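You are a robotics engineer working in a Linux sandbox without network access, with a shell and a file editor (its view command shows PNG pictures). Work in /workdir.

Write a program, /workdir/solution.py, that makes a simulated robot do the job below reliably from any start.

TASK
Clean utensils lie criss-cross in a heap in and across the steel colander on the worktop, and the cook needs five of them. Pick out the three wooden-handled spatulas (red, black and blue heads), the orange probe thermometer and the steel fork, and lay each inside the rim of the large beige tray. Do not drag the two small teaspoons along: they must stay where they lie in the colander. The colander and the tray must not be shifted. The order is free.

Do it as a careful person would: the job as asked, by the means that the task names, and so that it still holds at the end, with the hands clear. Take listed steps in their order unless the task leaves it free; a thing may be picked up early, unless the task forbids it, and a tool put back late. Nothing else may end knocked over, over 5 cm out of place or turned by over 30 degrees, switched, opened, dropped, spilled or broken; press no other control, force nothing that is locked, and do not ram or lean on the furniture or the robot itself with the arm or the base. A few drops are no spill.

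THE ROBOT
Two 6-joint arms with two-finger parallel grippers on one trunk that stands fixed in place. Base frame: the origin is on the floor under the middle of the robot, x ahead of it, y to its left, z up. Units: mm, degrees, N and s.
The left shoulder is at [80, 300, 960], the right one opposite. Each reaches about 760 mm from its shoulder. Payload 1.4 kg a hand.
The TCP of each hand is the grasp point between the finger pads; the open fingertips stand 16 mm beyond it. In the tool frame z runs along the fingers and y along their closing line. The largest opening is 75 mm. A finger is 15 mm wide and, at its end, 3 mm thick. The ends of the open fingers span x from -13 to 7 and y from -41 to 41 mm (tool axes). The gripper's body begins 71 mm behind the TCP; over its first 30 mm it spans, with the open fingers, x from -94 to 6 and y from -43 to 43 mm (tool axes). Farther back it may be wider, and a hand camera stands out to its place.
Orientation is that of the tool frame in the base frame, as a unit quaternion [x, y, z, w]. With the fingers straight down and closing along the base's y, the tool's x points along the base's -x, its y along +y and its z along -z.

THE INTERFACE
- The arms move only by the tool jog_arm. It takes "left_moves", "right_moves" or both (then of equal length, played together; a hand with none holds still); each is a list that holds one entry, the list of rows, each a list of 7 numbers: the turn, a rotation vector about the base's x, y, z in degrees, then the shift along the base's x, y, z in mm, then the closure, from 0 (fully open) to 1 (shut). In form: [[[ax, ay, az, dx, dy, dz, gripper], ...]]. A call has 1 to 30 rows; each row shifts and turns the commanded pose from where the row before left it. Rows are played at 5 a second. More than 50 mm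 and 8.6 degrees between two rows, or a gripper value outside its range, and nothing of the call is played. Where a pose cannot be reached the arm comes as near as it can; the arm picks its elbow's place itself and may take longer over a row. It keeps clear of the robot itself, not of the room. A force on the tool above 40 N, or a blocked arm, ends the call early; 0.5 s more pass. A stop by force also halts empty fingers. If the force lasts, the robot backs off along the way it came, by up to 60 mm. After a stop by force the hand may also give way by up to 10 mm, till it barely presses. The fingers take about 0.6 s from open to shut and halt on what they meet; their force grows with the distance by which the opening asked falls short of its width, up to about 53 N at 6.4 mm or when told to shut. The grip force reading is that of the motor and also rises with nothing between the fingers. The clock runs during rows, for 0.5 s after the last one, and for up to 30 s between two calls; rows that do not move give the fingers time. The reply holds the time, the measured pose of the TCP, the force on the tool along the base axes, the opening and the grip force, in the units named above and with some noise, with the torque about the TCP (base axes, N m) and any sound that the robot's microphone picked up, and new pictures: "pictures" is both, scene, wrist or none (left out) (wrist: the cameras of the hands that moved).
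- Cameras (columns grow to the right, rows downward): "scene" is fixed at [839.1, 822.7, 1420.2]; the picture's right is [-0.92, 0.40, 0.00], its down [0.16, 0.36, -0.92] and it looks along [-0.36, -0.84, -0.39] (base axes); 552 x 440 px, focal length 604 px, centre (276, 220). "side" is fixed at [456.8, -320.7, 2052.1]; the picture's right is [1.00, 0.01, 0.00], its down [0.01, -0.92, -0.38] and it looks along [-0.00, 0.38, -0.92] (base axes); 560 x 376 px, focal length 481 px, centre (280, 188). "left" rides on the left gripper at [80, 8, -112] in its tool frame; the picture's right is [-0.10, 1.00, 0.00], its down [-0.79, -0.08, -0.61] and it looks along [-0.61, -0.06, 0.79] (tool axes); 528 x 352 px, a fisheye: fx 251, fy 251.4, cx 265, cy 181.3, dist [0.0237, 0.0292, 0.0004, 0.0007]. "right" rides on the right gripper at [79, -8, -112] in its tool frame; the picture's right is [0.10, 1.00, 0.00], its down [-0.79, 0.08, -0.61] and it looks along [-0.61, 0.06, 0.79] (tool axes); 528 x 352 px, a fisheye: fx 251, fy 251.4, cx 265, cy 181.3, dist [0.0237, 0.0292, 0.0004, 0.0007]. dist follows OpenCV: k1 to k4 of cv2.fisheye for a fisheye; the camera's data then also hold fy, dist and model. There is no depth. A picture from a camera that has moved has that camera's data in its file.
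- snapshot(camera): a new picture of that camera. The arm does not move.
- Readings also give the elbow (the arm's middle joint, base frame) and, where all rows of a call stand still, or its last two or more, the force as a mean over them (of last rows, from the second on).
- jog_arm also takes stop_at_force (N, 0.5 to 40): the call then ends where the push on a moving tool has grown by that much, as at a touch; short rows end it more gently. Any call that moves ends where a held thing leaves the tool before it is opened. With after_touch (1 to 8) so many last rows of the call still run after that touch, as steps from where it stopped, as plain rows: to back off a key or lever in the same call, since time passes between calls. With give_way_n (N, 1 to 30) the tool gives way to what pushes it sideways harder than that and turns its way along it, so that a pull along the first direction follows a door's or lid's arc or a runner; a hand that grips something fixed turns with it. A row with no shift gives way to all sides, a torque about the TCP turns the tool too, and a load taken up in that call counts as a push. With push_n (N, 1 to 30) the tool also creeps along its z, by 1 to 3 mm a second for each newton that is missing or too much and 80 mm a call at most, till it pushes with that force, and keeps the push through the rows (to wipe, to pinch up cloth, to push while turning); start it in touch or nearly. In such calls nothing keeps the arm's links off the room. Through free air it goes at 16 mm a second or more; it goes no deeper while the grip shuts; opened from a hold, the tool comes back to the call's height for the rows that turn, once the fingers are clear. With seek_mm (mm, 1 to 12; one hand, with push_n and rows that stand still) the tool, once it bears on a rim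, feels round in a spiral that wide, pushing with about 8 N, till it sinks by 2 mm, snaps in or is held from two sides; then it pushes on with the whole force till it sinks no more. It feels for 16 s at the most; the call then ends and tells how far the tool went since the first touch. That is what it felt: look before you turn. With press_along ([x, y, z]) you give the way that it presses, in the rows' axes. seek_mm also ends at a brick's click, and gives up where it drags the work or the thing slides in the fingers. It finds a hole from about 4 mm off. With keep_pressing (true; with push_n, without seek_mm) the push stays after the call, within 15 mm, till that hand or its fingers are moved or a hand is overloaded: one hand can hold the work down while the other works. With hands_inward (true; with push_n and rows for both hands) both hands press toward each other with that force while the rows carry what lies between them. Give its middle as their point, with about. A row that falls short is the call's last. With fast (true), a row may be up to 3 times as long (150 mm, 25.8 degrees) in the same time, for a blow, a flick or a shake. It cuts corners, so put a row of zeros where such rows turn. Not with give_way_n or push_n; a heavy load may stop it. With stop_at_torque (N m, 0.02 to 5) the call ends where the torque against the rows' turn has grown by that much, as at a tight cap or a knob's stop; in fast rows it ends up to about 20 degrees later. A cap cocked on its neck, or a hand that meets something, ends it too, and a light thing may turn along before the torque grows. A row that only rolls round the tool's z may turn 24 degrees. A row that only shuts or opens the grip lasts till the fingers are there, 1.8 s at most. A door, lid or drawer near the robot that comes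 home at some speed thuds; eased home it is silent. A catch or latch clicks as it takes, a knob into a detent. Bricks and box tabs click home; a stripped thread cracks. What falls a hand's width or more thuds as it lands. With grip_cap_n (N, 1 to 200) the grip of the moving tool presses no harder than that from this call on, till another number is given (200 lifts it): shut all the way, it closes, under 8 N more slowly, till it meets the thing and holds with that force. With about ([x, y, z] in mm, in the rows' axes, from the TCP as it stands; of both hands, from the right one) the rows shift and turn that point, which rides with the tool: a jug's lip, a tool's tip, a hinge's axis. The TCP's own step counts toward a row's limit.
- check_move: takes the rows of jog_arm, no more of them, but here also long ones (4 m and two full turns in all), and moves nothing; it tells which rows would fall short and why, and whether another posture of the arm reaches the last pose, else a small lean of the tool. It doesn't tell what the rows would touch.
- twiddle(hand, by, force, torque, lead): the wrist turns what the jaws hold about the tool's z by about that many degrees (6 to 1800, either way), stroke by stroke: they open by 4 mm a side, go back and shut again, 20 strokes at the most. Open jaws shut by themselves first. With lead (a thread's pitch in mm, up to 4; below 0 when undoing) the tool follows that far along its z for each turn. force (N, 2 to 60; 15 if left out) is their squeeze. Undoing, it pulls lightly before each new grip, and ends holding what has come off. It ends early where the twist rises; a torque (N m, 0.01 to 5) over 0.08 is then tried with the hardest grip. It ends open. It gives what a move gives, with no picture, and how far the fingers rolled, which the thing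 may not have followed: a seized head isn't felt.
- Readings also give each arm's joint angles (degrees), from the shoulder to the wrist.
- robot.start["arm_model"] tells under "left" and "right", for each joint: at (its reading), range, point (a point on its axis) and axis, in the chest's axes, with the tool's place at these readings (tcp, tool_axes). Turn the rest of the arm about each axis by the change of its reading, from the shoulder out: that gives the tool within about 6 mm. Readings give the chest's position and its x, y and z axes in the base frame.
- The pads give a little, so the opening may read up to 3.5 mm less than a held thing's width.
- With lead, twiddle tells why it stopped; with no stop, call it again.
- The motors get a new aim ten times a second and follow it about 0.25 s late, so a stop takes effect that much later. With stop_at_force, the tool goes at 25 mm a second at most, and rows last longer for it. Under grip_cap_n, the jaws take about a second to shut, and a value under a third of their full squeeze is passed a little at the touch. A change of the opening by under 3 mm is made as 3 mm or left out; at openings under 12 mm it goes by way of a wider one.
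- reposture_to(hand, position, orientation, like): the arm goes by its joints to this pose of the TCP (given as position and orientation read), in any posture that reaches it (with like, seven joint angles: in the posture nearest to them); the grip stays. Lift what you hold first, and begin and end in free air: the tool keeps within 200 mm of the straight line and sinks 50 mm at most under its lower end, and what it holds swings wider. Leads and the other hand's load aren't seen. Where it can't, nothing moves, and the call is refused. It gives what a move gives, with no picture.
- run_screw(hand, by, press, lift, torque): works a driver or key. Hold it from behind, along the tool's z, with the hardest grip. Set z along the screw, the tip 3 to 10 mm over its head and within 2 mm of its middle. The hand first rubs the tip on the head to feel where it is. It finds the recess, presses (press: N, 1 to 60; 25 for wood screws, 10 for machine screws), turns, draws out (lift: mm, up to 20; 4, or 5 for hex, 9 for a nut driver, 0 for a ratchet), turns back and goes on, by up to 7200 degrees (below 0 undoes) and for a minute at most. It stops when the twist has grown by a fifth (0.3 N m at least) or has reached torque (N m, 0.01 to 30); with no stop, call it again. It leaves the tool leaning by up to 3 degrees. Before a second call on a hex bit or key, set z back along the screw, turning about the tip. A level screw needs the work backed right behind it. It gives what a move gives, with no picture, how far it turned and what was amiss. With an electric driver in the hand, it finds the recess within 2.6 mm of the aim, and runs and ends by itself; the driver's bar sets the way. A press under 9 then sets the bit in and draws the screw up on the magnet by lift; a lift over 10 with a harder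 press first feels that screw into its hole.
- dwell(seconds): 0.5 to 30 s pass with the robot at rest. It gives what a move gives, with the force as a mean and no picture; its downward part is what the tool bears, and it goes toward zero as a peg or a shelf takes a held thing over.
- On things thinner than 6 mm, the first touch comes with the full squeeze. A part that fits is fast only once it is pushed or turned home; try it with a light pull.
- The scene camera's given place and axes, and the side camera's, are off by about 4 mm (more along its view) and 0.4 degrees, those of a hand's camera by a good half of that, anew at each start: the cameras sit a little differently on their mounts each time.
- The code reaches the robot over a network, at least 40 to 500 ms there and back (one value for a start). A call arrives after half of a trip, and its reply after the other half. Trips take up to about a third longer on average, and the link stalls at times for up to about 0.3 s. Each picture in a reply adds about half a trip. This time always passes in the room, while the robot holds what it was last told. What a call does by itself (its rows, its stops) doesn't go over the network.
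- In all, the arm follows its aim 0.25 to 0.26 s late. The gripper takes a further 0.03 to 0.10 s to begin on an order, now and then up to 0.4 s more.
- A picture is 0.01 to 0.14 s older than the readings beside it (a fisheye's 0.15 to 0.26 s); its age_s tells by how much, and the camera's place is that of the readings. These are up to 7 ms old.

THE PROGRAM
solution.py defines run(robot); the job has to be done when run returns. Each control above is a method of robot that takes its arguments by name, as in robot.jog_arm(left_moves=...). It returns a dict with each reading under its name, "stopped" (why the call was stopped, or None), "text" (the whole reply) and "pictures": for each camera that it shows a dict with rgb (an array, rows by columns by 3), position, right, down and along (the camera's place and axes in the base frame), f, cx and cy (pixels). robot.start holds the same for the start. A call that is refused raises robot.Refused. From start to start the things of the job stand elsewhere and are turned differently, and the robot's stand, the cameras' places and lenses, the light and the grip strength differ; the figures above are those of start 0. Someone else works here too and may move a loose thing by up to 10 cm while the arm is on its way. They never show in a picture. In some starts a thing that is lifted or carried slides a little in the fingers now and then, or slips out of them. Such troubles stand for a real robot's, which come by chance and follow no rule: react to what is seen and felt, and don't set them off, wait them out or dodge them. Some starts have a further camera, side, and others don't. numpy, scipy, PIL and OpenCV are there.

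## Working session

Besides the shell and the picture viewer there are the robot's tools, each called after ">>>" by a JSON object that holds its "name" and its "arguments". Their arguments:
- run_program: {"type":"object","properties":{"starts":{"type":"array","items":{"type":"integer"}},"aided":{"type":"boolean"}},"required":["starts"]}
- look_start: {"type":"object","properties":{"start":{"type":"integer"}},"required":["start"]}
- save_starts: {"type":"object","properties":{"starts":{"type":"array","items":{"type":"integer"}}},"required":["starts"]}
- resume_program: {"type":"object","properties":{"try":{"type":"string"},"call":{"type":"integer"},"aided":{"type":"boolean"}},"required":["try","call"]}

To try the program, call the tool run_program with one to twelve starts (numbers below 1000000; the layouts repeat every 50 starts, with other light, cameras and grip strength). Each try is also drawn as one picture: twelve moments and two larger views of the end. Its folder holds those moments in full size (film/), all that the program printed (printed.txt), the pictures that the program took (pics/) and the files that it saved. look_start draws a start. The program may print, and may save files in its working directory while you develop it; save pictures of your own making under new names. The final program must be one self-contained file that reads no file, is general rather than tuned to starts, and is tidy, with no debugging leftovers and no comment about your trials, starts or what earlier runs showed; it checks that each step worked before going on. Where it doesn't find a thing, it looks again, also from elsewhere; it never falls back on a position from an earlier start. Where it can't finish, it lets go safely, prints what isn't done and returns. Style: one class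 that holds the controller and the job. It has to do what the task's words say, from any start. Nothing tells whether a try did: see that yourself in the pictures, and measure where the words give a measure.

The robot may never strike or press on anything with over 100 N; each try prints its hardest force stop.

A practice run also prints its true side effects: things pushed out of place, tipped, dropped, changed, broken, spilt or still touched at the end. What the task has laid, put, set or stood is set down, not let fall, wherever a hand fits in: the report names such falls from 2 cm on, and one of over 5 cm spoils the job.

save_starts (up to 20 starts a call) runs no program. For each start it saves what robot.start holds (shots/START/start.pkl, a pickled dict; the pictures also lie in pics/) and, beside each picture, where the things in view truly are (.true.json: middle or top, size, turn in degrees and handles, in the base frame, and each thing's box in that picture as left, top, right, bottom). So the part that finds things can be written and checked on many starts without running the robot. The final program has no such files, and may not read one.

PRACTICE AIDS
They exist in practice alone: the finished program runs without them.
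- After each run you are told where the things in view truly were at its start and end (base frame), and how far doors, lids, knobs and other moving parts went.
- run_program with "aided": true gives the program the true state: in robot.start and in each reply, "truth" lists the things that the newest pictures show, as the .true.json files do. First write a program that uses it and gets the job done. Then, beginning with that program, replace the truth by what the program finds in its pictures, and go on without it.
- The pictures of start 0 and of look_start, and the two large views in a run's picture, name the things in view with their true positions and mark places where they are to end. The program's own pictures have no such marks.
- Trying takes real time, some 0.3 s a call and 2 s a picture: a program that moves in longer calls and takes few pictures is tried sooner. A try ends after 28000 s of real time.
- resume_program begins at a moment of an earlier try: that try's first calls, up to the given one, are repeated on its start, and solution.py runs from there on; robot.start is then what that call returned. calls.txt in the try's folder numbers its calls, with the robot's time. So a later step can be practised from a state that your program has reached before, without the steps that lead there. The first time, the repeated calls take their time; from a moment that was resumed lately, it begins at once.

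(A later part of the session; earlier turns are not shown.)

```bash
cd /workdir/dev; cat src/d_plan.py
```

```text
    # Planning.

    def tool(self, hand, joints=None):
        """True pose of the TCP at these joint readings, or at the present ones."""
        return true_forward(hand, self.joints(hand) if joints is None else joints, self.errors[hand])[0]

    def solve(self, hand, poses):
        """Joint readings that truly bring the TCP to these poses, and their slack, below 0 if out of reach."""
        errors = self.errors[hand]
        joints, reach = inverse(hand, invert(root_error(hand, errors)) @ poses @ frame(-errors[15:18]))
        joints = joints - joint_errors(joints - errors[:6], errors)
        free = np.minimum(joints - JOINT_LIMITS[:, 0], JOINT_LIMITS[:, 1] - joints).min(-1)
        return joints, np.minimum(free - 2, reach / 2 - 4)

    def arm_spheres(self, hand, joints, gap, load=None):
        pose, links = true_forward(hand, joints, self.errors[hand])
        spheres = gripper_spheres(gap) if load is None else np.vstack([gripper_spheres(gap), load])
        steps = np.linspace(0, 3, 13)[2:, None]
        centres = np.maximum(1 - np.abs(steps - np.arange(4)), 0) @ links
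        arm = np.concatenate([centres, np.full(centres.shape[:-1] + (1,), 46.0)], -1)
        return np.concatenate([moved(pose, spheres), arm], -2)

    def clearance(self, spheres, skip=(), ground=np.inf):
        """Smallest gap between each set of spheres and the scene, whose ground is no higher than given."""
        points = spheres[..., :3].astype(np.float32)
        if TRAY not in self.pose or COLANDER not in self.pose:
            return (points[..., 2] - spheres[..., 3] - np.where(points[..., 0] > 230, WORKTOP + HEAP_HEIGHT, 0)).min(-1)
        local = {name: apply(invert(pose).astype(np.float32), points) for name, pose in self.pose.items()
                 if name not in skip}
        floor, stand = self.pose[TRAY][2, 3], self.pose[COLANDER][2, 3] - COLANDER_HEIGHT
        by_colander = np.hypot(local[COLANDER][..., 0], local[COLANDER][..., 1]) < 2 * COLANDER_REACH
        level = np.minimum(np.where(by_colander, max(stand, floor + 5), floor + 5), ground)
        over_tray = beyond_outline(SHAPES[TRAY][0], local[TRAY]) < 0
        gaps = np.where(over_tray, local[TRAY][..., 2], points[..., 2] - level)
        for name in local:
            gaps = np.minimum(gaps, distance(name, local[name]))
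        return (gaps - spheres[..., 3]).min(-1)

    def lowest(self, name):
        spheres = moved(self.pose[name], utensil_spheres(name))
        return (spheres[:, 2] - spheres[:, 3]).min()

    def grasps(self, hand, name, grip):
        """Ways to take a utensil where it lies: the tool's pose in its frame before and after closing, and the cost."""
        low = np.array([grip.first, -grip.roll, -grip.skew, -15, 3])
        high = np.array([grip.last, grip.roll, grip.skew, 90, 9])
        tries = np.c_[self.rng.uniform(low, high, (12000, 5)), self.rng.choice((0, 180), 12000)]
        ground, found = self.lowest(name), np.zeros((0, 7))
        for spread in (0.06, 0.03, 0.015, 0):
            poses = self.pose[name] @ hold_pose(*tries.T)
            stages = [poses, backed_off(poses, APPROACH / 3), backed_off(poses, APPROACH), shift(z=LIFT) @ poses]
            joints, slack = self.solve(hand, np.stack(stages))
            able = np.nonzero(slack.min(0) > 0)[0][:500]
            if len(able):
                along, roll, skew, lean, depth, flip = tries[able].T
                room = self.clearance(self.arm_spheres(hand, joints[:3, able], opening(grip.width)), ground=ground).min(0)
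                shut = moved(hold_pose(along, roll, 0, lean, depth, flip), gripper_spheres(grip.width + 3))
                room = np.minimum(room, 20 * (distance(name, shut[..., :3]) - shut[..., 3]).min(-1))
                costs = (grip.cost + ((along - BALANCE[name]) / 100) ** 2 + 2 * (roll / grip.roll) ** 2 + (skew / 12) ** 2
                         + (lean / 60) ** 2 + ((depth - 5) / 5) ** 2 + shortfall(slack[:, able].min(0), 3))
                found = np.vstack([found, np.c_[tries[able], costs + 10 * shortfall(room, 10) + 100 * (room < 2)]])
            if not len(found):
                break
            tries = found[self.rng.choice(np.argsort(found[:, 6])[:30], 900), :6]
            tries[:, :5] = np.clip(self.rng.normal(tries[:, :5], spread * (high - low)), low, high)
        found = found[found[:, 6] < 100]
        found = found[np.argsort(found[:, 6] + 5 * self.rng.random(len(found)))[:300]]
        along, roll, skew, lean, depth, flip, costs = found.T
        return hold_pose(along, roll, skew, lean, depth, flip), hold_pose(along, roll, 0, lean, depth, flip), costs

    def slots(self, name):
        """Level poses on the tray's floor for a utensil, with their costs. Spatulas keep to three lanes."""
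        spheres, long = utensil_spheres(name), name not in (THERMOMETER, FORK)
        headings = np.add.outer((0, 180), np.arange(-12, 13, 3)) if long else np.arange(0, 360, 10)
        x, y, heading = grid(np.arange(-84, 85, 14), np.arange(-100, 101, 4), headings)
        slots = shift(x, y) @ turn('z', heading)
        inside = -(beyond_outline(SHAPES[TRAY][0], apply(slots, spheres[:, :3])) + spheres[:, 3]).max(-1) - TRAY_WALL
        able = inside > 2
        slots, inside, y, askew = self.pose[TRAY] @ slots[able], inside[able], y[able], np.abs(np.sin(np.radians(heading[able])))
        costs = 4 * shortfall(inside, 10) + 2 * askew
        if long:
            away = unit((self.pose[TRAY] - self.pose[COLANDER])[:3, 3] * [1, 1, 0])
            costs += (80 - (slots - self.pose[TRAY])[:, :3, 3] @ away) / 50
            costs += np.minimum((np.abs(y[:, None] - TRAY_LANES).min(-1) / 5) ** 2 + (askew / 0.05) ** 2, 10)
            costs += 4 * ((np.abs(y) < 40) & (slots[:, 0, 0] < 0))
        lying = moved(slots @ shift(z=-SHAPES[name][0].z0), utensil_spheres(name, 1 if name == THERMOMETER else 2))
        height = np.zeros(len(slots))
        for other in UTENSILS:
            if other in self.pose and other != name:
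                room = (distance(other, apply(invert(self.pose[other]), lying[..., :3])) - lying[..., 3]).min(-1)
                costs += np.where(room < 3, 100 if other == THERMOMETER else 20, 3 * shortfall(room, 12))
                height = np.where(room < 3, np.maximum(height, 2 * SHAPES[other][0].z1), height)
        return slots @ shift(z=height), costs

    def placement(self, hand, name, width, holds, costs):
        """The cheapest way to lay a utensil down from one of these holds.

        The hand may come down steeper or flatter than it holds the utensil, which then pivots between the
        pads as its lower end meets the floor."""
        index, roll, pivot = grid(np.arange(len(holds)), np.arange(-24, 25, 8), np.arange(-48, 49, 8))
        rests = turn('x', roll) @ holds[index] @ pivoted(pivot)
        fingers, load = gripper_spheres(release_gap(width)), utensil_spheres(name)
        height = np.maximum(TIP_GAP + depth_below(rests, fingers), depth_below(turn('x', roll), load))
        fall = height + SHAPES[name][0].z0
        costs = costs[index] + (roll / 20) ** 2 + np.abs(pivot) / 16 + (pivot != 0) + (np.maximum(fall - 11, 0) / 2.5) ** 2
        rests = shift(z=height) @ rests
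        tips = np.array([(SHAPES[name][0].x0, 0, 0), (SHAPES[name][1].x1, 0, 0)])
        swings = apply(invert(holds[index] @ pivoted(pivot)), tips) - apply(invert(holds[index]), tips)
        end = (swings @ rests[:, 2, :3, None])[..., 0].argmax(-1)
        swing = swings[np.arange(len(end)), end]
        slots, slot_costs = self.slots(name)
        if not len(costs):
            return None
        rest = self.rng.choice(len(costs), 100000, p=softmin(costs, 2.5))
        slot = self.rng.choice(len(slots), len(rest), p=softmin(slot_costs, 3.0))
        rest, slot = np.divmod(np.unique(rest * len(slots) + slot), len(slots))
        poses = slots[slot] @ rests[rest]
        hovers = shift(z=HOVER) @ poses @ frame(swing[rest])
        joints, slack = self.solve(hand, np.stack([poses, hovers, backed_off(poses, APPROACH)]))
        slack = slack.min(0)
        totals = costs[rest] + slot_costs[slot] + shortfall(slack, 3)
        if self.held:
            totals += np.linalg.norm((joints[1] - self.joints(hand)) * JOINT_WEIGHTS, axis=-1).clip(0, 100) / 40
        order = np.argsort(np.where(slack > 0, totals, np.inf))[:min((slack > 0).sum(), 8000)]
        best = None
        for batch in (order[k:k + 400] for k in range(0, len(order), 400)):
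            if best and totals[batch[0]] >= best.cost:
                break
            spheres = self.arm_spheres(hand, joints[:2, batch], release_gap(width))
            spheres[..., 2] += 6 * (spheres[..., 3] < 3.5)
            room = self.clearance(spheres, skip=[name]).min(0)
            final = np.where(room > 3, totals[batch] + 10 * shortfall(room, 8), np.inf)
            if final.min() < (best.cost if best else np.inf):
                k = batch[final.argmin()]
                best = SimpleNamespace(cost=final.min(), index=index[rest[k]], pose=poses[k], hover=hovers[k], pivot=pivot[rest[k]],
                                       tip=tips[end[rest[k]]],
                                       slot=slots[slot[k]], dbg=(roll[rest[k]], fall[rest[k]], costs[rest[k]], slot_costs[slot[k]], slack[k], room[final.argmin()]))
        return best

    def plan_pick(self, name):
        """The cheapest grasp, counting what it takes to lay the utensil down from it or to hand it over."""
        plans = []
        for hand in SIDE:
            for grip in GRIPS[name]:
                entries, holds, costs = self.grasps(hand, name, grip)
                if len(costs) and costs.min() < min([plan.cost for plan in plans], default=np.inf):
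                    direct = self.placement(hand, name, grip.width, holds, costs)
                    cost, k = (direct.cost, direct.index) if direct else (100 + costs.min(), costs.argmin())
                    for j in np.r_[costs.argmin(), self.rng.choice(len(costs), 4)]:
                        if costs[j] + HANDOVER_COST < min([cost] + [plan.cost for plan in plans]):
                            swap = self.plan_handover(hand, name, holds[j], grip.width)
                            if swap and costs[j] + swap.cost < cost:
                                cost, k = costs[j] + swap.cost, j
                                break
                    plans.append(SimpleNamespace(hand=hand, cost=cost, entry=entries[k], hold=holds[k], width=grip.width, dbg=costs[k]))
        return min(plans, key=lambda plan: plan.cost, default=None)

    def plan_handover(self, giver, name, held, width):
        """Where the hands can meet, and how the other one takes the utensil so that it can lay it down."""
        taker, grip, count = OTHER[giver], GRIPS[name][0], 60000
        along, lean, flip = grid(np.linspace(grip.first, grip.last, 9), (24, 33, 42), (0, 180))
        holds = hold_pose(along, 0 * along, 0, lean, PAD_DEPTH - 1, flip)
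        apart = sphere_gap(moved(holds, gripper_spheres(opening(grip.width))), moved(held, gripper_spheres(width + 16)))
        shut = moved(holds, gripper_spheres(grip.width + 3))
        usable = np.nonzero((apart > 20) & ((distance(name, shut[..., :3]) - shut[..., 3]).min(-1) > 0))[0]
        if not len(usable):
            return None
        index = self.rng.choice(usable, count)
        middle = self.pose[TRAY][:3, 3] + [-30, 30, 170]
        offset, tilt = self.rng.normal(0, (90, 130, 45), (count, 3)), self.rng.normal(0, 20, (2, count))
        meetings = frame(middle + offset) @ turn('z', self.rng.uniform(0, 360, count)) @ turn('y', tilt[0]) @ turn('x', tilt[1])
        giving, spare = self.solve(giver, meetings @ held)
        taking, slack = self.solve(taker, np.stack([meetings @ holds[index], backed_off(meetings @ holds[index], APPROACH)]))
        slack = np.minimum(spare, slack.min(0))
        costs = (((along[index] - BALANCE[name]) / 100) ** 2 + 2 * shortfall(apart[index], 60) + 3 * shortfall(slack, 10)
                 + ((offset / (150, 200, 150)) ** 2).sum(-1) + ((tilt / 40) ** 2).sum(0))
        k = np.argsort(np.where(slack > 3, costs, np.inf))[:min((slack > 3).sum(), 500)]
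        if not len(k):
            return None
        one = self.arm_spheres(giver, giving[k], width + 16, moved(invert(held), utensil_spheres(name)))
        two = self.arm_spheres(taker, taking[1, k], opening(grip.width))
        room = np.minimum(self.clearance(one, skip=[name]), self.clearance(two, skip=[name]))
        k = k[(room > 30) & (sphere_gap(one, two) > 10)]
        k = k[np.unique(index[k], return_index=True)[1]]
        place = self.placement(taker, name, grip.width, holds[index[k]], costs[k])
        if place is None:
            return None
        k = k[place.index]
        return SimpleNamespace(hand=taker, cost=place.cost + HANDOVER_COST - 2, entry=holds[index[k]], hold=holds[index[k]],
                               width=grip.width, meeting=giving[k], dbg=(meetings[k, :3, 3], apart[index[k]], slack[k]))

    def room(self, hand, joints):
        """Clearance of an arm and its load at these joint readings, also from the other arm."""
        holding = self.held and self.held.hand == hand
        load = moved(invert(self.held.hold), utensil_spheres(self.held.name)) if holding else None
        spheres = self.arm_spheres(hand, joints, self.gap(hand), load)
        room = self.clearance(spheres, skip=[self.held.name] if holding else ())
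        other = self.arm_spheres(OTHER[hand], self.joints(OTHER[hand]), self.gap(OTHER[hand]))
        return np.minimum(room, sphere_gap(spheres.astype(np.float32), other[other[:, 3] > 8].astype(np.float32)))

    def route(self, hand, goal):
        """Joint readings at the corners of a clear way to the goal."""
        ends = np.stack([self.joints(hand), goal])
        first, last = self.room(hand, ends)
        blend = np.maximum(1 - np.abs(np.linspace(0, 3, 31)[:, None] - np.arange(4)), 0)
        paths = np.linspace(*ends, 4)[None]
        for spread in (20, 20, 12, 12, 6, 6, 0):
            joints = blend @ paths
            way = np.cumsum(np.linalg.norm(np.diff(joints, axis=1, prepend=joints[:, :1]) * JOINT_WEIGHTS * 3, axis=-1), -1)
            need = np.minimum(MARGIN, np.minimum(first + 0.2 * way, last + 0.2 * (way[:, -1:] - way)))
            room = self.room(hand, joints)
            lack = np.maximum(need - room, 0)
            order = np.argsort(way[:, -1] / 30 + lack.sum(-1) + 3 * lack.max(-1))
            if lack[order[0]].max() < 2 and (len(paths) == 1 or spread < 20) or not spread:
                break
            paths = paths[np.r_[order[0], self.rng.choice(order[:6], 59)]]
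            noise = self.rng.normal(0, spread, (59, 2, 6)) * self.rng.random((59, 1, 1)) + self.rng.normal(0, spread / 2, (59, 1, 6))
            paths[1:, 1:3] += noise / JOINT_WEIGHTS
            paths[1:, 1:3] = np.clip(paths[1:, 1:3], JOINT_LIMITS[:, 0] + [4, 4, 28, 4, 4, 4], JOINT_LIMITS[:, 1] - 4)
        if room[order[0]].min() < min(first - 1, last - 1, 8):
            raise Trouble('no clear way for the %s arm' % hand)
        return paths[order[0], 1:]

    def vantage(self, hand, target, reach, before=()):
        """Joint readings at which the hand's camera looks down on a point, from another side than before."""
        low, high = JOINT_LIMITS[:, 0] + [70, 40, 28, 5, 10, 5], JOINT_LIMITS[:, 1] - [90, 20, 30, 5, 10, 5]
        tries = self.rng.uniform(low, high, (40000, 6))
        for spread in (8, 4, 0):
            cameras = self.tool(hand, tries) @ self.mounts[hand]
            sight, local = target - cameras[:, :3, 3], apply(invert(cameras), target[None])[:, 0]
            across, down = np.degrees(np.arctan2(local[:, :2], local[:, 2:])).T
            costs = ((across / 15) ** 2 + ((down + 22) / 6) ** 2 + (np.log(np.linalg.norm(sight, axis=-1) / reach) / 0.2) ** 2
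                     + 12 * (1 + unit(sight)[:, 2]) + np.linalg.norm((tries - self.joints(hand)) * JOINT_WEIGHTS, axis=-1) / 150)
            for view in before:
                costs += 4 * np.exp(((unit(sight) @ unit(target - view.pose[:3, 3])) - 1) / 0.08)
            best = np.argsort(costs)[:400]
            wrists = forward(hand, tries[best])[0][:, :3, 3]
            costs = costs[best] + np.maximum(MARGIN + 10 - self.room(hand, tries[best]), 0) + np.maximum(220 - wrists[:, 0], 0)
            best = tries[best[np.argsort(costs)[:20]]]
            tries = np.clip(self.rng.normal(best, spread / JOINT_WEIGHTS, (200, 20, 6)).reshape(-1, 6), low, high)
        return best[0]
```

```bash
cd /workdir/dev; cat src/e_move.py src/f_job.py
```

```text
    # Moving.

    def jog(self, hand, steps, **options):
        rows = [[*map(float, step), float(self.closure[hand])] for step in steps]
        for k in range(0, len(rows), 30):
            self.state = self.robot.jog_arm(**{hand + '_moves': [rows[k:k + 30]]}, **options)
            if self.state['stopped']:
                raise Trouble('the %s arm was stopped: %s' % (hand, self.state['stopped']))

    def set_gap(self, hand, gap, force=FIRM):
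        self.closure[hand] = 1 - gap / FULL_GAP
        self.jog(hand, np.zeros((3, 6)), grip_cap_n=force)

    def follow(self, hand, corners, pace):
        """Moves from the present joint readings through these, by about pace mm a row.

        Friction keeps a joint behind its command, so the command leads it in the way that it goes."""
        corners = np.vstack([self.joints(hand), corners])
        joints = np.vstack([np.linspace(a, b, 60) for a, b in zip(corners, corners[1:])])
        poses = forward(hand, joints)[0]
        steps = twist_between(poses[:-1], poses[1:])
        sizes = np.maximum(np.linalg.norm(steps[:, :3], axis=-1), 220 * np.linalg.norm(steps[:, 3:], axis=-1))
        way = np.r_[0, np.cumsum(sizes + 1e-9)]
        marks = np.linspace(0, way[-1], 2 + int(way[-1] / pace))
        joints = np.stack([np.interp(marks, way, angles) for angles in joints.T], -1)
        leads = [self.lead[hand]]
        for change in np.diff(joints, axis=0):
            leads.append(np.clip(leads[-1] + 3 * change, -JOINT_PLAY, JOINT_PLAY))
        self.lead[hand] = leads[-1]
        poses = forward(hand, joints + leads)[0]
        steps = twist_between(poses[:-1], poses[1:])
        self.jog(hand, np.c_[np.degrees(steps[:, 3:]), steps[:, :3]])

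    def travel(self, hand, goal):
        for _ in range(3):
            if np.abs(goal - self.joints(hand)).max() < 2.5:
                return
            self.follow(hand, self.route(hand, goal), 26)

    def glide(self, hand, pose, pace=8):
        """Moves the TCP straight to a true pose."""
        start = self.tool(hand)
        joints, slack = self.solve(hand, nudge(start, np.linspace(0, 1, 5)[1:, None] * twist_between(start, pose)))
        if slack[-1] < -3:
            raise Trouble('a pose is out of reach of the %s arm' % hand)
        self.follow(hand, joints, pace)

    def settle(self, hand, pose, tolerance=1.2, tries=4):
        """Glides to a pose and takes up what the soft joints leave over."""
        for _ in range(tries):
            miss = twist_between(self.tool(hand), pose)
            if np.linalg.norm(miss * [1, 1, 1, 60, 60, 60]) < tolerance:
                return
            self.glide(hand, pose)

    # The job.

    def park(self, hand):
        self.travel(hand, PARKED)

    def view_from(self, hand, target, reach, before=()):
        self.park(OTHER[hand])
        self.travel(hand, self.vantage(hand, target, reach, before))
        if self.closure[hand]:
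            self.set_gap(hand, FULL_GAP)
        return self.look([hand])

    def nearest_hand(self, point):
        return min(SIDE, key=lambda hand: np.linalg.norm(point - ARM_ROOT[hand]))

    def raise_arms(self):
        """Draws both hands straight up from where they start, tipping the fingers outward, and parks them."""
        for hand in SIDE:
            start, way = self.tool(hand), np.linspace(0, 1, 6)[1:]
            poses = shift(z=way * (WORKTOP + HEAP_HEIGHT - start[2, 3])) @ start @ turn('y', -45 * way)
            self.follow(hand, np.vstack([self.solve(hand, poses)[0], PARKED]), 26)

    def survey(self):
        """Calibrates both arms on the heap and finds the things."""
        views, heap = self.look(self.fixed), None
        saved = self.errors, self.covariance
        for x, y in ((560, 120), (560, -120), (480, 380), (480, -380), (680, 0)):
            spot = np.array([x, y, WORKTOP + 100]) if heap is None else heap
            for hand in SIDE:
                views += self.view_from(hand, spot, 380, views[len(self.fixed):])
                self.errors, self.covariance = saved[0], saved[1].copy()
                places = self.register(views)
                spot = heap = np.mean(list(places.values()), 0) if len(places) > 1 else heap
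                spot = np.array([x, -y, WORKTOP + 100]) if heap is None else heap
            if heap is not None and len(views) >= len(self.fixed) + 4:
                self.digest(views, [RED, BLUE, BLACK, COLANDER, TRAY])
                if COLANDER in self.pose and TRAY in self.pose:
                    return
                self.pose = {}
        raise Trouble('the colander and the tray were not found')

    def inspect(self, spot, count=1, wanted=(COLANDER, TRAY), reach=300):
        hand, views, self.spot = self.nearest_hand(spot), [], spot
        for _ in range(count):
            views += self.view_from(hand, spot, reach, views)
        return self.digest(views + self.look(self.fixed), wanted)

    def in_tray(self, name):
        if name not in self.pose:
            return False
        spheres = moved(invert(self.pose[TRAY]) @ self.pose[name], utensil_spheres(name))
        return (beyond_outline(SHAPES[TRAY][0], spheres) + spheres[:, 3]).max() < -6 and spheres[:, 2].max() < 45

    def burden(self, name):
        """How many utensils lie over this one."""
        rising = moved(shift(z=np.arange(8, 100, 4)) @ self.pose[name], utensil_spheres(name))
        return sum((distance(other, apply(invert(self.pose[other]), rising[..., :3])) < 0).any()
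                   for other in UTENSILS if other != name and other in self.pose)

    def take(self, name, plan):
        """Closes a hand on a utensil, with two looks on the way in."""
        hand, planned = plan.hand, self.pose[name]
        self.set_gap(hand, opening(plan.width))
        self.travel(hand, self.solve(hand, backed_off(planned @ plan.entry, APPROACH))[0])
        for way in (APPROACH, APPROACH / 2.2):
            self.settle(hand, backed_off(self.pose[name] @ plan.entry, way), 2.5, 2)
            seen = self.digest(self.look([hand] + self.fixed))
            if seen[name] is False or separation(name, self.pose[name], planned) > 15:
                raise Trouble('the %s is not where it was' % name)
        self.settle(hand, backed_off(self.pose[name] @ plan.entry, APPROACH / 2.6), 2, 2)
        self.settle(hand, self.pose[name] @ plan.entry, tries=3)
        self.set_gap(hand, 0)
        if self.gap(hand) < 0.3 * plan.width - 0.5:
            raise Trouble('the fingers missed the %s' % name)

    def pick(self, name):
        plan = self.plan_pick(name)
        if plan is None:
            raise Trouble('no grasp reaches the %s' % name)
        self.park(OTHER[plan.hand])
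        self.take(name, plan)
        self.held = SimpleNamespace(hand=plan.hand, name=name, hold=plan.hold, width=plan.width)
        self.glide(plan.hand, shift(z=LIFT) @ self.tool(plan.hand), 5)
        self.loosen([other for other in UTENSILS if other in self.pose and not self.in_tray(other)], 4)
        self.check_hold()

    def check_hold(self):
        self.digest(self.look([self.held.hand] + self.fixed), [self.held.name, TRAY])

    def let_go(self, hand, width):
        self.set_gap(hand, release_gap(width))
        self.glide(hand, backed_off(self.tool(hand), APPROACH))

    def hand_over(self, plan):
        giver = self.held
        self.travel(giver.hand, plan.meeting)
        self.check_hold()
        self.take(giver.name, plan)
        self.held = SimpleNamespace(hand=plan.hand, name=giver.name, hold=plan.hold, width=plan.width)
        self.let_go(giver.hand, giver.width + 9)
        self.park(giver.hand)
        self.check_hold()

    def lay(self, place):
        """Lowers the held utensil till its lower end meets the floor, swings it down about that end, and lets go."""
        held = self.held
        tips = apply(invert(held.hold @ pivoted(np.linspace(0, place.pivot, 2 + abs(place.pivot) // 8))), place.tip[None])[:, 0]
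        poses = place.pose @ frame(tips[-1] - tips)
        self.settle(held.hand, shift(z=14) @ poses[0], 2)
        if place.pivot:
            self.settle(held.hand, shift(z=6) @ poses[0], 2, 2)
            self.set_gap(held.hand, 0, LIGHT)
            self.follow(held.hand, self.solve(held.hand, shift(z=8) @ poses)[0], 8)
            self.settle(held.hand, shift(z=8) @ place.pose, 2, 2)
        self.settle(held.hand, place.pose, 1.5, 2)
        self.held = None
        self.assume(held.name, place.slot @ shift(z=-SHAPES[held.name][0].z0), np.r_[6, 4, 2, 0.05, 0.02, 0.04])
        self.let_go(held.hand, held.width)

    def deliver(self):
        """Brings the held utensil over the tray, by way of the other hand if that is better, and lays it down."""
        swaps, looked = 0, False
        for _ in range(8):
            held = self.held
            place = self.placement(held.hand, held.name, held.width, held.hold[None], np.zeros(1))
            if swaps < 2 and (place is None or place.cost > HANDOVER_COST + 3):
                swap = self.plan_handover(held.hand, held.name, held.hold, held.width)
                if swap and (place is None or swap.cost < place.cost - 2 * looked):
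                    self.hand_over(swap)
                    swaps, looked = swaps + 1, False
                    continue
            if place is None:
                continue
            hover = self.solve(held.hand, place.hover)[0]
            near = looked and np.abs((hover - self.joints(held.hand)) * JOINT_WEIGHTS).max() < 20
            self.travel(held.hand, hover)
            if near:
                return self.lay(place)
            self.check_hold()
            looked = True
        raise Trouble('no way to lay down the %s' % held.name)

    def choose(self, left):
        """The utensil to go for next: a spatula that is unaccounted for, else one that nothing lies on."""
        def rank(name):
            hidden = 0.5 if name in (THERMOMETER, FORK) else -1
            return (self.burden(name) if name in self.pose else hidden) + self.failures[name] // 3, UTENSILS.index(name)
        return min(left, key=rank)

    def find(self, name):
        """Takes a fresh look at a utensil: where it was last known, else in and round the colander and the tray."""
        colander, tray = self.pose[COLANDER][:3, 3] - [0, 0, 40], self.pose[TRAY][:3, 3]
        spots = [colander, tray, (colander + tray) / 2] + [colander + offset for offset in ((0, 200, -80), (-180, 0, -80), (180, 0, -80))]
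        if name in self.pose and np.linalg.norm(self.pose[name][:3, 3] - colander) > BOWL_RADIUS:
            spots.insert(0, self.pose[name][:3, 3])
        count = {THERMOMETER: 2, FORK: 3}.get(name, 1 if name in self.pose and not self.failures[name] else 2)
        for spot in spots:
            if name == THERMOMETER:
                self.pose.pop(name, None)
            wanted = set(UTENSILS[:4] + (name, COLANDER, TRAY))
            if self.inspect(spot, count, wanted, 230 if name == FORK else 280)[name]:
                return
            count = max(count, 2)
        self.pose.pop(name, None)
        raise Trouble('the %s was not found' % name)

    def recover(self):
        """Gets the hands clear after a step that did not work, keeping hold of what they still carry."""
        if self.held and self.gap(self.held.hand) < 0.3 * self.held.width - 0.5:
            below = self.tool(self.held.hand) @ invert(self.held.hold)
            below[2, 3] = WORKTOP + 20
            self.assume(self.held.name, below)
            self.held = None
        for hand in SIDE:
            if not self.held or self.held.hand != hand:
                if self.closure[hand] == 1:
                    self.set_gap(hand, opening(self.gap(hand)))
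                if self.room(hand, self.joints(hand)) < MARGIN:
                    self.glide(hand, backed_off(self.tool(hand), APPROACH))

    def step(self):
        """Moves one more utensil; tells whether all were on the tray already."""
        if TRAY not in self.pose:
            self.survey()
            self.inspect(self.pose[TRAY][:3, 3])
        if not self.held:
            left = [name for name in UTENSILS if not self.in_tray(name)]
            if not left:
                return True
            self.target = self.choose(left)
            self.find(self.target)
            left = [name for name in UTENSILS if not self.in_tray(name)]
            if self.target not in left or self.choose(left) != self.target:
                return False
            self.pick(self.target)
        self.deliver()
        if not self.inspect(self.pose[TRAY][:3, 3], wanted=[self.target, TRAY])[self.target]:
            self.find(self.target)
        return False

    def work(self):
        self.raise_arms()
        troubled = False
        for _ in range(ATTEMPTS):
            try:
                if troubled:
                    troubled = False
                    self.recover()
                if self.step():
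                    break
            except (Trouble, self.robot.Refused) as trouble:
                self.complain(trouble)
                troubled = True
                if self.target:
                    self.failures[self.target] += 1

    def complain(self, trouble):
        print('Trying again:', trouble)
```

```bash
cd /workdir/dev; cat devtail.py mk.py show.py lib.py brief.py ed.py x1.py; ls ../runs
```

```text
import pickle, time, traceback
_N={'silicone spatula':RED,'turner':BLACK,'dough scraper':BLUE,'probe thermometer':THERMOMETER,'fork':FORK,'colander':COLANDER,'serving tray':TRAY}
np.set_printoptions(precision=1,suppress=True,linewidth=220)
def _hd(h):
    z=h[:3,2]; return 'u%.0f lean%.0f roll%.0f skew%.0f off%s'%(h[0,3]+PAD_DEPTH*z[0],np.degrees(np.arcsin(z[0])),np.degrees(np.arcsin(h[2,1])),np.degrees(np.arcsin(h[0,1])),(h[:3,3]+PAD_DEPTH*z)[1:])
class Dev(UtensilJob):
    def __init__(s,robot):
        s.f=open('log.txt','w'); s.rec=[]; s.moves=[]; s.t0=time.time(); s.truth={}; s.ncall=0
        outer=s
        class R:
            start=robot.start
            def __getattr__(r,k):
                if k=='Refused': return robot.Refused
                def call(**a):
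                    x=getattr(robot,k)(**a); outer.ncall+=1
                    for t in x.get('truth') or []: outer.truth[_N.get(t['name'],t['name'])]=t
                    return x
                return call
        super().__init__(R())
    def L(s,*a): print('[%d %.0f]'%(s.ncall,time.time()-s.t0),*a,file=s.f,flush=True)
    def jog(s,hand,steps,**o):
        try: super().jog(hand,steps,**o)
        finally:
            t=s.state['text']; F=np.array(s.state[hand+'_contact_force'])
            if s.state['stopped'] or 'short' in t or 'sound' in t or np.linalg.norm(F)>17: s.L('  JOG',hand,s.state['stopped'],F,[l for l in t.split('\n') if not l.startswith(('left_','right_','chest','time'))][:4])
    def complain(s,t): s.L('TROUBLE',s.target,str(t)[:150])
    def follow(s,hand,corners,pace):
        q=s.joints(hand)
        try: super().follow(hand,corners,pace)
        finally: s.moves.append((s.ncall,hand,q,np.array(corners)[-1],s.joints(hand),pace,s.state['stopped'],'short' in s.state['text'],bool(s.held)))
    def set_gap(s,hand,gap,*a):
        super().set_gap(hand,gap,*a); s.L('  gap',hand,gap,'->',s.gap(hand),s.state[hand+'_gripper_force'])
    def settle(s,hand,pose,*a,**k):
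        n=s.ncall; super().settle(hand,pose,*a,**k); m=twist_between(s.tool(hand),pose); s.L('  settle',s.ncall-n,m[:3],np.degrees(m[3:]),'F',s.state[hand+'_contact_force'])
    def locate(s,name,views,expected,wanted):
        old=s.judge(name,views,expected) if expected is not None else None; before=s.pose.get(name)
        r=super().locate(name,views,expected,wanted); now=s.pose.get(name)
        s.txt+=' %s%s%s%s'%(name[:3],'%.2f/%.1f'%(old.quality,old.shown) if old else '','' if now is before else ('LOST' if now is None else '>NEW%.2f(%s)'%(s.judge(name,views,now).quality,'' if before is None else round(separation(name,now,before)))),'' if r else ('?' if r is None else '!!'))
        return r
    def digest(s,views,wanted=()):
        s.txt=''; rec=dict(call=s.ncall,views=[(v.camera,v.lens,v.state) for v in views],wanted=wanted,errors=s.errors,pose=dict(s.pose),cov=s.covariance.copy(),held=s.held and dict(vars(s.held)),state=s.nopic(),truth=dict(s.truth))
        r=super().digest(views,wanted); rec.update(post=dict(errors=s.errors,pose=dict(s.pose),covariance=s.covariance.copy(),held=s.held and SimpleNamespace(**vars(s.held)),closure=dict(s.closure),lead=dict(s.lead),target=s.target,failures=dict(s.failures),spot=s.spot),after=dict(s.pose),poses=[v.pose for v in views]); s.rec.append(rec)
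        s.L('D%d'%(len(s.rec)-1),''.join(v.camera[0] for v in views),s.txt,s.terr(),'| '+_hd(s.held.hold) if s.held else '')
        return r
    def terr(s):
        n=s.target; t=s.truth.get(n)
        if not t or n not in s.pose or COLANDER not in s.truth or s.in_tray(n): return ''
        P=s.pose[n]; off=s.pose[COLANDER][:3,3]-[0,0,62]-s.truth[COLANDER]['centre']; d=P[:3,:3].T@(P[:3,3]-off-t['centre'])
        return '{%.0f %.0f %.0f y%.0f t%.0f/%.0f}'%(*d,(np.degrees(np.arctan2(P[1,0],P[0,0]))-t['yaw']+180)%360-180,np.degrees(np.arccos(P[2,2])),t['tilt'])
    def nopic(s): return {k:v for k,v in s.state.items() if k not in('pictures','text','truth')}
    def make_view(s,c,p):
        v=super().make_view(c,p); v.state=s.nopic(); return v
    def take(s,name,plan):
        s.L('TAKE',name,plan.hand,'w',plan.width,'cost %.1f'%plan.cost,_hd(plan.entry)); super().take(name,plan)
    def lay(s,p):
        sl=invert(s.pose[TRAY])@p.slot; s.L('LAY cost %.1f piv %d'%(p.cost,p.pivot),np.array(p.dbg),sl[:3,3],'%.0f'%np.degrees(np.arctan2(sl[1,0],sl[0,0]))); super().lay(p)
def run(robot):
    if RESUME:
        import base64
        S=pickle.loads(base64.b64decode(RESUME)); robot.start['pictures']=S.pop('pictures'); st=dict(robot.start); robot.start.update(S.pop('state'))
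    j=Dev(robot)
    try:
        if RESUME:
            vars(j).update(S); j.state=robot.dwell(seconds=.5); j.raise_arms=lambda:None; experiment(j)
        else: j.work()
        if EXTRA:
            keep=j.pose.pop(FORK,None); j.inspect(j.pose[COLANDER][:3,3]-[0,0,40],3,[FORK],230)
            if keep is not None: j.pose[FORK]=keep
    except Exception: j.L(traceback.format_exc()); print(traceback.format_exc()[-80:])
    j.L('END',{n:(p[:3,3].round(),j.in_tray(n) if n in UTENSILS else '') for n,p in j.pose.items()})
    pickle.dump((robot.start,j.rec),open('log.pkl','wb')); pickle.dump(j.moves,open('moves.pkl','wb'))
# mk.py [run digest exp.py]
from lib import *
import base64
R=''; X='def experiment(j): j.work()\n'
if len(sys.argv)>1:
    st,recs=pickle.load(open(glob.glob('/workdir/runs/%s*/log.pkl'%sys.argv[1])[0],'rb')); k=int(sys.argv[2]); r=recs[k]
    S=r.get('post') or dict(errors=recs[k+1]['errors'],pose=r['after'],covariance=r['cov'],held=r['held'] and SimpleNamespace(**r['held']))
    if 'post' not in r and r['held']: S.update(closure={h:float(h==r['held']['hand']) for h in SIDE},target=r['held']['name'])
    S['pictures']={c:{k:v for k,v in p.items() if k!='rgb'} for c,p in st['pictures'].items()}; S['state']={k:v for k,v in st.items() if 'joint' in k}
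    R=base64.b64encode(pickle.dumps(S)).decode(); print('resume at call',r['call'])
    if len(sys.argv)>3: X=open(sys.argv[3]).read()
open('/workdir/solution.py','w').write(SRC+'\nRESUME=%r\nEXTRA=False\n'%R+X+open('/workdir/dev/devtail.py').read())
# show.py run d0 d1 ... : overlays (after) for the views of those digests
from lib import *
class R: pass
def load(run):
    d=glob.glob('/workdir/runs/%s*'%run)[0]; st,rec=pickle.load(open(d+'/log.pkl','rb')); r=R(); r.start=st; return UtensilJob(r),rec
def setup(j,rec):
    j.errors,j.pose,j.covariance=rec['errors'],dict(rec['pose']),rec['cov'].copy(); j.held=rec['held'] and SimpleNamespace(**rec['held']); vs=[]
    for c,l,s in rec['views']: j.state=s; vs.append(j.make_view(c,l))
    j.state=rec['state']; return vs
if __name__=='__main__':
    j,recs=load(sys.argv[1]); ims=[]
    for a in sys.argv[2:]:
        pre=a.startswith('p'); a=a.lstrip('p'); k,_,w=a.partition(':'); rec=recs[int(k)]; vs=setup(j,rec)
        for i,(v,P) in enumerate(zip(vs,rec['poses'])):
            if w and str(i) not in w: continue
            if not pre: v.pose=P
            im=draw(j,v,1.2,rec['pose'] if pre else rec['after']); cv2.putText(im,'%s%s %s'%('p'*pre,k,v.camera),(5,20),0,.6,(0,255,255),2); ims.append(im)
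    cv2.imwrite('v.png',tile(ims,min(len(ims),2 if len(ims)<5 else 3)))
import sys,time,pickle,glob,os; sys.path.insert(0,'/workdir/dev')
import truth
SRC=''.join(open(f).read() for f in sorted(glob.glob('/workdir/dev/src/*.py')))
open('/workdir/dev/built.py','w').write(SRC)
from built import *
np.set_printoptions(precision=2,suppress=True,linewidth=200)
NM={'red':RED,'blue':BLUE,'black':BLACK,'thermometer':THERMOMETER,'fork':FORK,'colander':COLANDER,'tray':TRAY}
def world(o):
    P={NM[k]:frame(p,R) for k,(p,R) in o.items()}
    if COLANDER in P: P[COLANDER]=P[COLANDER]@shift(z=62)
    if TRAY in P: P[TRAY]=P[TRAY]@shift(z=-11)
    return P
def err(a,b,name=None):
    if name==COLANDER: return np.linalg.norm(a[:3,3]-b[:3,3])
    e=np.array([[-120.,0,0],[120,0,0]]); d=np.linalg.norm(apply(a,e)-apply(b,e),axis=1).max()
    return min(d,np.linalg.norm(apply(a,e)-apply(b,-e),axis=1).max()) if name==TRAY else d
def draw(j,v,z=1.5,poses=None,dots=1):
    im=cv2.resize((255*(v.lens['rgb'][...,::-1]/255)**.75*(.6+.4*v.free[...,None])).astype(np.uint8),None,fx=z,fy=z,interpolation=cv2.INTER_CUBIC)
    for n,P in (j.pose if poses is None else poses).items():
        for part in template(n,7):
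            W,px,_=j.contour(v,part,P)
            for u in px[np.abs(px).max(1)<3000]: cv2.circle(im,tuple(np.round((u*z-.5)*8).astype(int)),6*dots,(0,255,0) if n!=FORK else (255,0,255),-1,cv2.LINE_AA,3)
    return im
def tile(ims,nc):
    h=max(i.shape[0] for i in ims); w=max(i.shape[1] for i in ims)
    ims=[cv2.copyMakeBorder(i,0,h-i.shape[0],0,w-i.shape[1],0) for i in ims]; ims+=[ims[0]*0]*(-len(ims)%nc)
    return np.vstack([np.hstack(ims[i:i+nc]) for i in range(0,len(ims),nc)])
import sys,re,glob
for a in sys.argv[1:]:
  for d in sorted(glob.glob('/workdir/runs/%s*'%a)):
    print('==',d.split('/')[-1]); last=None
    for l in open(d+'/log.txt'):
        l=l.rstrip()
        if 'settle' in l or ('gap' in l and ' 0 ->' not in l and 'TROUBLE' not in l): continue
        if re.match(r'\[\d+ \d+\] D',l):
            l=re.sub(r' (red|blu|bla|the|col|tra|for)(0\.[4-9]\d|1\.\d\d)/[\d.]+(?= |$)','',l); l=re.sub(r' \w\w\w-?[\d.]+/[\d.]+\?','',l)
            if not re.search('NEW|!!|/[\d.]+ ',l) and '|' not in l: continue
        l=re.sub(r'^\[(\d+) \d+\]',r'\1',l); l=re.sub(r' +',' ',l).replace(' spatula','')
        if 'END' in l: l='END '+' '.join(re.findall(r'True|False',l))
        print(l[:190])
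def sub(p,*pairs):
    p=p if p.endswith('.py') else __import__('glob').glob('/workdir/dev/src/%s_*.py'%p)[0]
    s=open(p).read()
    for a,b in pairs:
        assert s.count(a)==1,(p,s.count(a),a); s=s.replace(a,b)
    open(p,'w').write(s)
def between(p,a,b,new):
    p=p if p.endswith('.py') else __import__('glob').glob('/workdir/dev/src/%s_*.py'%p)[0]
    s=open(p).read(); i=s.index(a); k=s.index(b,i) if b else len(s)
    open(p,'w').write(s[:i]+new+s[k:])
def experiment(j):
    jog=j.jog
    def spy(h,st,**o):
        jog(h,st,**o); j.robot.snapshot(camera='side'); t=j.truth
        j.L('   >',j.tool(h)[:3,3],'F',j.state[h+'_contact_force'],j.gap(h),j.state[h+'_gripper_force'],'tray',t[TRAY]['centre'],t[n]['centre'],t[n]['tilt'])
    j.jog=spy; h=j.held; n=h.name
    p=j.placement(h.hand,h.name,h.width,h.hold[None],np.zeros(1)); j.travel(h.hand,j.solve(h.hand,p.hover)[0]); j.lay(p)
004_start0
005_start102
005_start12
005_start205
006_start12
007_start0
007_start12
007_start14
007_start22
008_start14
008_start19
008_start36
008_start4
008_start40
008_start8
009_start36
010_start8
```

```bash
cd /workdir/dev; ls ../runs/008_start19 ../runs/008_start19/film; grep -n -A22 "TAKE fork" ../runs/008_start19/log.txt | head -60 | cut -c1-220
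```

```text
../runs/008_start19:
calls.txt
film
film.png
log.pkl
log.txt
moves.pkl
pics
printed.txt
solution.py

../runs/008_start19/film:
00_0s.png
01_48s.png
02_99s.png
03_139s.png
04_185s.png
05_242s.png
06_305s.png
07_338s.png
08_391s.png
09_424s.png
10_485s.png
11_522s.png
96:[298 938] TAKE fork right w 24 cost 14.3 u37 lean-65 roll7 skew19 off[0. 0.]
97-[299 947]   gap right 44 -> 43.9 0.0
98-[303 962]   settle 2 [-0.1 -0.4  2.9] [ 0.1 -0.2  0.1] F [-3.9, -1.0, -3.3]
99-[307 968] D34 rss  red0.78/1.9 blu0.70/2.0 bla0.76/2.1 the0.82/1.6 for0.48/0.6 col0.64/2.5 tra0.69/2.2 {-1 -0 0 y1 t30/29} 
100-[309 973]   settle 2 [ 0.3  0.3 -1.8] [ 0.1  0.1 -0.1] F [1.6, 0.7, 1.1]
101-[313 978] D35 rss  red0.78/1.9 blu0.69/1.9 bla0.73/2.1 the0.82/1.5 for0.11/0.5!! col0.66/2.4 tra0.67/2.1 {-1 -0 0 y1 t30/29} 
102-[313 978] TROUBLE fork the fork is not where it was
103-[316 992]   gap right 75.0 -> 75.0 0.1
104-[327 1015] D36 rrrss  red0.78/2.4 blu0.69/2.1 bla0.69/2.1 the0.76/2.1 for0.66/3.1 col0.74/3.5 tra0.67/2.3 {-1 -1 -0 y1 t30/29} 
105:[327 1016] TAKE fork right w 24 cost 14.2 u39 lean-60 roll9 skew23 off[-0.2 -0.2]
106-[328 1022]   gap right 44 -> 43.9 0.1
107-[330 1028]   settle 1 [-0.7 -1.   1.5] [ 0.2  0.1 -0.4] F [-10.1, -6.1, -5.7]
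108-[334 1033] D37 rss  red0.78/1.9 blu0.70/1.9 bla0.77/2.1 the0.81/1.6 for0.45/0.5 col0.64/2.4 tra0.70/2.1 {-1 -1 -0 y0 t30/29} 
109-[335 1036]   settle 1 [ 1.3 -1.3  0.2] [ 0.2 -0.2 -0.3] F [-6.0, -2.2, -1.7]
110-[339 1041] D38 rss  red0.78/1.9 blu0.70/1.8 bla0.76/2.0 the0.81/1.6 for0.05/0.4!! col0.66/2.4 tra0.68/2.0 {-1 -1 -0 y0 t30/29} 
111-[339 1041] TROUBLE fork the fork is not where it was
112-[342 1057]   gap right 75.0 -> 75.0 0.1
113-[353 1077] D39 rrrss  red0.78/2.1 blu0.70/2.1 bla0.82/1.8 the0.83/1.6 for0.70/3.1 col0.71/3.5 tra0.72/1.9 {-1 -1 0 y1 t30/29} 
114:[353 1079] TAKE fork right w 24 cost 13.8 u39 lean-57 roll13 skew22 off[1.1 0.8]
115-[354 1085]   gap right 44 -> 43.9 0.1
116-[356 1095]   settle 0 [-1.4  1.5  0.6] [ 0.2 -0.   0.5] F [8.6, 3.9, 5.8]
117-[360 1100] D40 rss  red0.78/1.9 blu0.70/1.9 bla0.78/2.0 the0.81/1.6 for0.57/0.4 col0.68/2.4 tra0.70/2.1 {-1 -1 0 y1 t30/29} 
118-[362 1105]   settle 2 [-0.6  0.8 -0.5] [-0.2 -0.   0.2] F [-11.2, -4.8, -3.5]
119-[366 1110] D41 rss  red0.78/1.9 blu0.70/1.8 bla0.76/2.0 the0.81/1.6 for0.02/0.3? col0.64/2.4 tra0.70/2.0 {-1 -1 0 y1 t30/29} 
120-[367 1112]   settle 1 [ 0.4 -1.  -1. ] [-0.1  0.1 -0.1] F [2.4, 1.0, 2.8]
121-[370 1118]   settle 3 [-0.5 -0.4 -2.4] [-0.2  0.5  0. ] F [2.4, 0.1, 3.2]
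122-[371 1122]   gap right 0 -> 2.5 50.0
123-[371 1122] TROUBLE fork the fingers missed the fork
124-[372 1125]   gap right 22.5 -> 22.5 0.1
125-[376 1139]   gap right 75.0 -> 75.0 0.0
126-[388 1171] D42 rrrss  red0.76/2.2 blu0.68/2.0 bla0.68/1.5 the0.79/1.4 for0.03/3.3>NEW0.61(68) col0.18/3.5>NEW0.73(36) tra0.66/2.3 {2 -33 -5 y8 t29/30} 
127:[388 1173] TAKE fork right w 24 cost 8.6 u32 lean-66 roll2 skew13 off[0.5 0.7]
128-[389 1180]   gap right 44 -> 43.9 0.1
129-[392 1192]   settle 1 [ 1.5 -1.6  0.1] [ 0.3 -0.3 -0.2] F [-6.7, -2.5, -4.6]
130-[396 1197] D43 rss  red0.78/1.9 blu0.70/1.8 bla0.76/1.9 the0.85/1.5 for-0.20/0.7!! col0.66/2.4 tra0.68/1.9 {3 -33 -5 y8 t29/30} 
131-[396 1197] TROUBLE fork the fork is not where it was
132-[396 1197] TROUBLE fork a pose is out of reach of the right arm
133-[396 1197] TROUBLE fork a pose is out of reach of the right arm
134-[396 1197] TROUBLE fork a pose is out of reach of the right arm
135-[396 1197] TROUBLE fork a pose is out of reach of the right arm
136-[396 1197] TROUBLE fork a pose is out of reach of the right arm
137-[396 1197] TROUBLE fork a pose is out of reach of the right arm
138-[396 1197] TROUBLE fork a pose is out of reach of the right arm
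139-[396 1197] TROUBLE fork a pose is out of reach of the right arm
140-[396 1197] TROUBLE fork a pose is out of reach of the right arm
141-[396 1197] TROUBLE fork a pose is out of reach of the right arm
142-[396 1197] TROUBLE fork a pose is out of reach of the right arm
143-[396 1197] TROUBLE fork a pose is out of reach of the right arm
144-[396 1197] TROUBLE fork a pose is out of reach of the right arm
145-[396 1197] TROUBLE fork a pose is out of reach of the right arm
146-[396 1197] TROUBLE fork a pose is out of reach of the right arm
147-[398 1208]   gap right 75.0 -> 75.0 0.1
148-[410 1238] D44 rrrss  red0.78/2.0 blu0.70/1.9 bla0.72/2.7 the0.81/2.0 for>NEW0.67() col0.70/3.6 tra0.67/2.1 {-4 0 -2 y0 t37/30} 
149-[410 1238] END {'red spatula': (array([ 438., -566.,  914.]), np.True_), 'blue spatula': (array([ 442., -491.,  914.]), np.True_), 'black spatula': (array([ 445., -396.,  914.]), np.True_), 'colander': (array([ 650.,
```

```bash
cd /workdir/dev; grep -n -A16 "TAKE fork" ../runs/008_start36/log.txt | head -40 | cut -c1-220; cat truth.py; cat ../runs/008_start36/printed.txt | tail -5
```

```text
121:[379 1482] TAKE fork left w 24 cost 14.4 u44 lean-67 roll-7 skew17 off[0.5 0.6]
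122-[380 1490]   gap left 44 -> 44.1 0.2
123-[382 1498]   settle 1 [ 0.3 -0.2 -1.8] [ 0.1  0.3 -0.1] F [-3.2, 1.2, -2.4]
124-[386 1505] D42 lss  red0.76/1.4 blu0.61/1.7 bla0.70/1.4 the0.66/1.1 for0.40/1.3 col0.72/2.4 tra0.67/1.7 {-1 -1 0 y0 t30/29} 
125-[387 1508]   settle 1 [ 1.6 -0.6 -1.8] [-0.  -0.3 -0.2] F [-1.7, -0.2, 1.7]
126-[391 1515] D43 lss  red0.75/1.3 blu0.59/1.7 bla0.69/1.3 the0.69/1.0 for0.42/1.1 col0.68/2.4 tra0.66/1.7 {-1 -1 0 y0 t30/29} 
127-[393 1520]   settle 2 [-0.7 -0.5  5.6] [-0.2 -0.6 -0.2] F [-4.4, 1.0, -4.0]
128-[396 1527]   settle 3 [-1.3  0.4 -2.9] [-0.   0.5  0.1] F [1.3, -0.5, 1.6]
129-[397 1531]   gap left 0 -> 2.3 55.7
130-[397 1531] TROUBLE fork the fingers missed the fork
131-[398 1536]   gap left 22.3 -> 22.3 0.0
132-[402 1557]   gap left 75.0 -> 75.1 0.1
133-[413 1587] D44 lllss  red0.72/1.5 blu0.74/2.5 bla0.72/2.0 the0.63/1.2 for0.00/3.4!! col0.37/3.6>NEW0.76(16) tra0.66/1.9 {-1 -7 -8 y-21 t30/78} 
134-[426 1644] D45 rrrss  red0.77/3.2 blu0.83/3.8 bla0.84/4.1 the0.83/3.7 for0.19/1.5>NEW0.74(514) col0.69/2.5 tra0.76/3.0  
135-[442 1707] D46 lllss  red0.69/2.2 blu0.63/2.4 bla0.71/2.2 the0.69/1.2 for!! col0.77/3.6 tra0.70/2.1  
136-[442 1707] END {'red spatula': (array([ 505., -219.,  915.]), np.True_), 'blue spatula': (array([507., -59., 915.]), np.True_), 'black spatula': (array([ 505., -139.,  915.]), np.True_), 'colander': (array([ 699.,  2
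import json,glob,pickle
import numpy as np
from scipy.spatial.transform import Rotation as Rot
NAMES={'silicone spatula':'red','turner':'black','dough scraper':'blue','probe thermometer':'thermometer','fork':'fork','colander':'colander','serving tray':'tray'}
def start(s):
    st=pickle.load(open(f'/workdir/shots/{s}/start.pkl','rb'))
    th={}
    for f in glob.glob(f'/workdir/shots/{s}/pics/*.true.json'):
        for t in json.load(open(f))['things']: th[t['name']]=t
    if 'colander' not in th:
        c=np.array(th['turner']['centre'])+[-3,3,-84]; th['colander']=dict(name='colander',centre=list(c),yaw=0,tilt=0)
    return st,poses(th.values())
def poses(things):
    out={}
    for t in things:
        n=NAMES.get(t['name'])
        if not n: continue
        pitch={'red':t['tilt'],'black':0.9,'blue':2.9,'thermometer':0.5 if t['tilt']<10 else -t['tilt'],'fork':-t['tilt']}.get(n,0)
        if t['tilt']==0: pitch=0
        out[n]=(np.array(t['centre'],float),Rot.from_euler('ZY',[t['yaw'],pitch],degrees=True).as_matrix())
    return out
```

```bash
cd /workdir/dev; python show.py 008_start19 41 42:0; sed -n 366,380p ../runs/008_start19/calls.txt | cut -c1-200
```

```text
366 457.2 s snapshot
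367 458.5 s jog_arm
368 459.7 s jog_arm
369 460.4 s jog_arm
370 461.2 s jog_arm
371 462.9 s jog_arm
372 464.3 s jog_arm
373 466.0 s jog_arm
374 470.0 s jog_arm
375 470.8 s jog_arm
376 472.3 s jog_arm
377 473.4 s dwell
378 473.4 s snapshot
379 476.3 s jog_arm
380 477.4 s dwell
```

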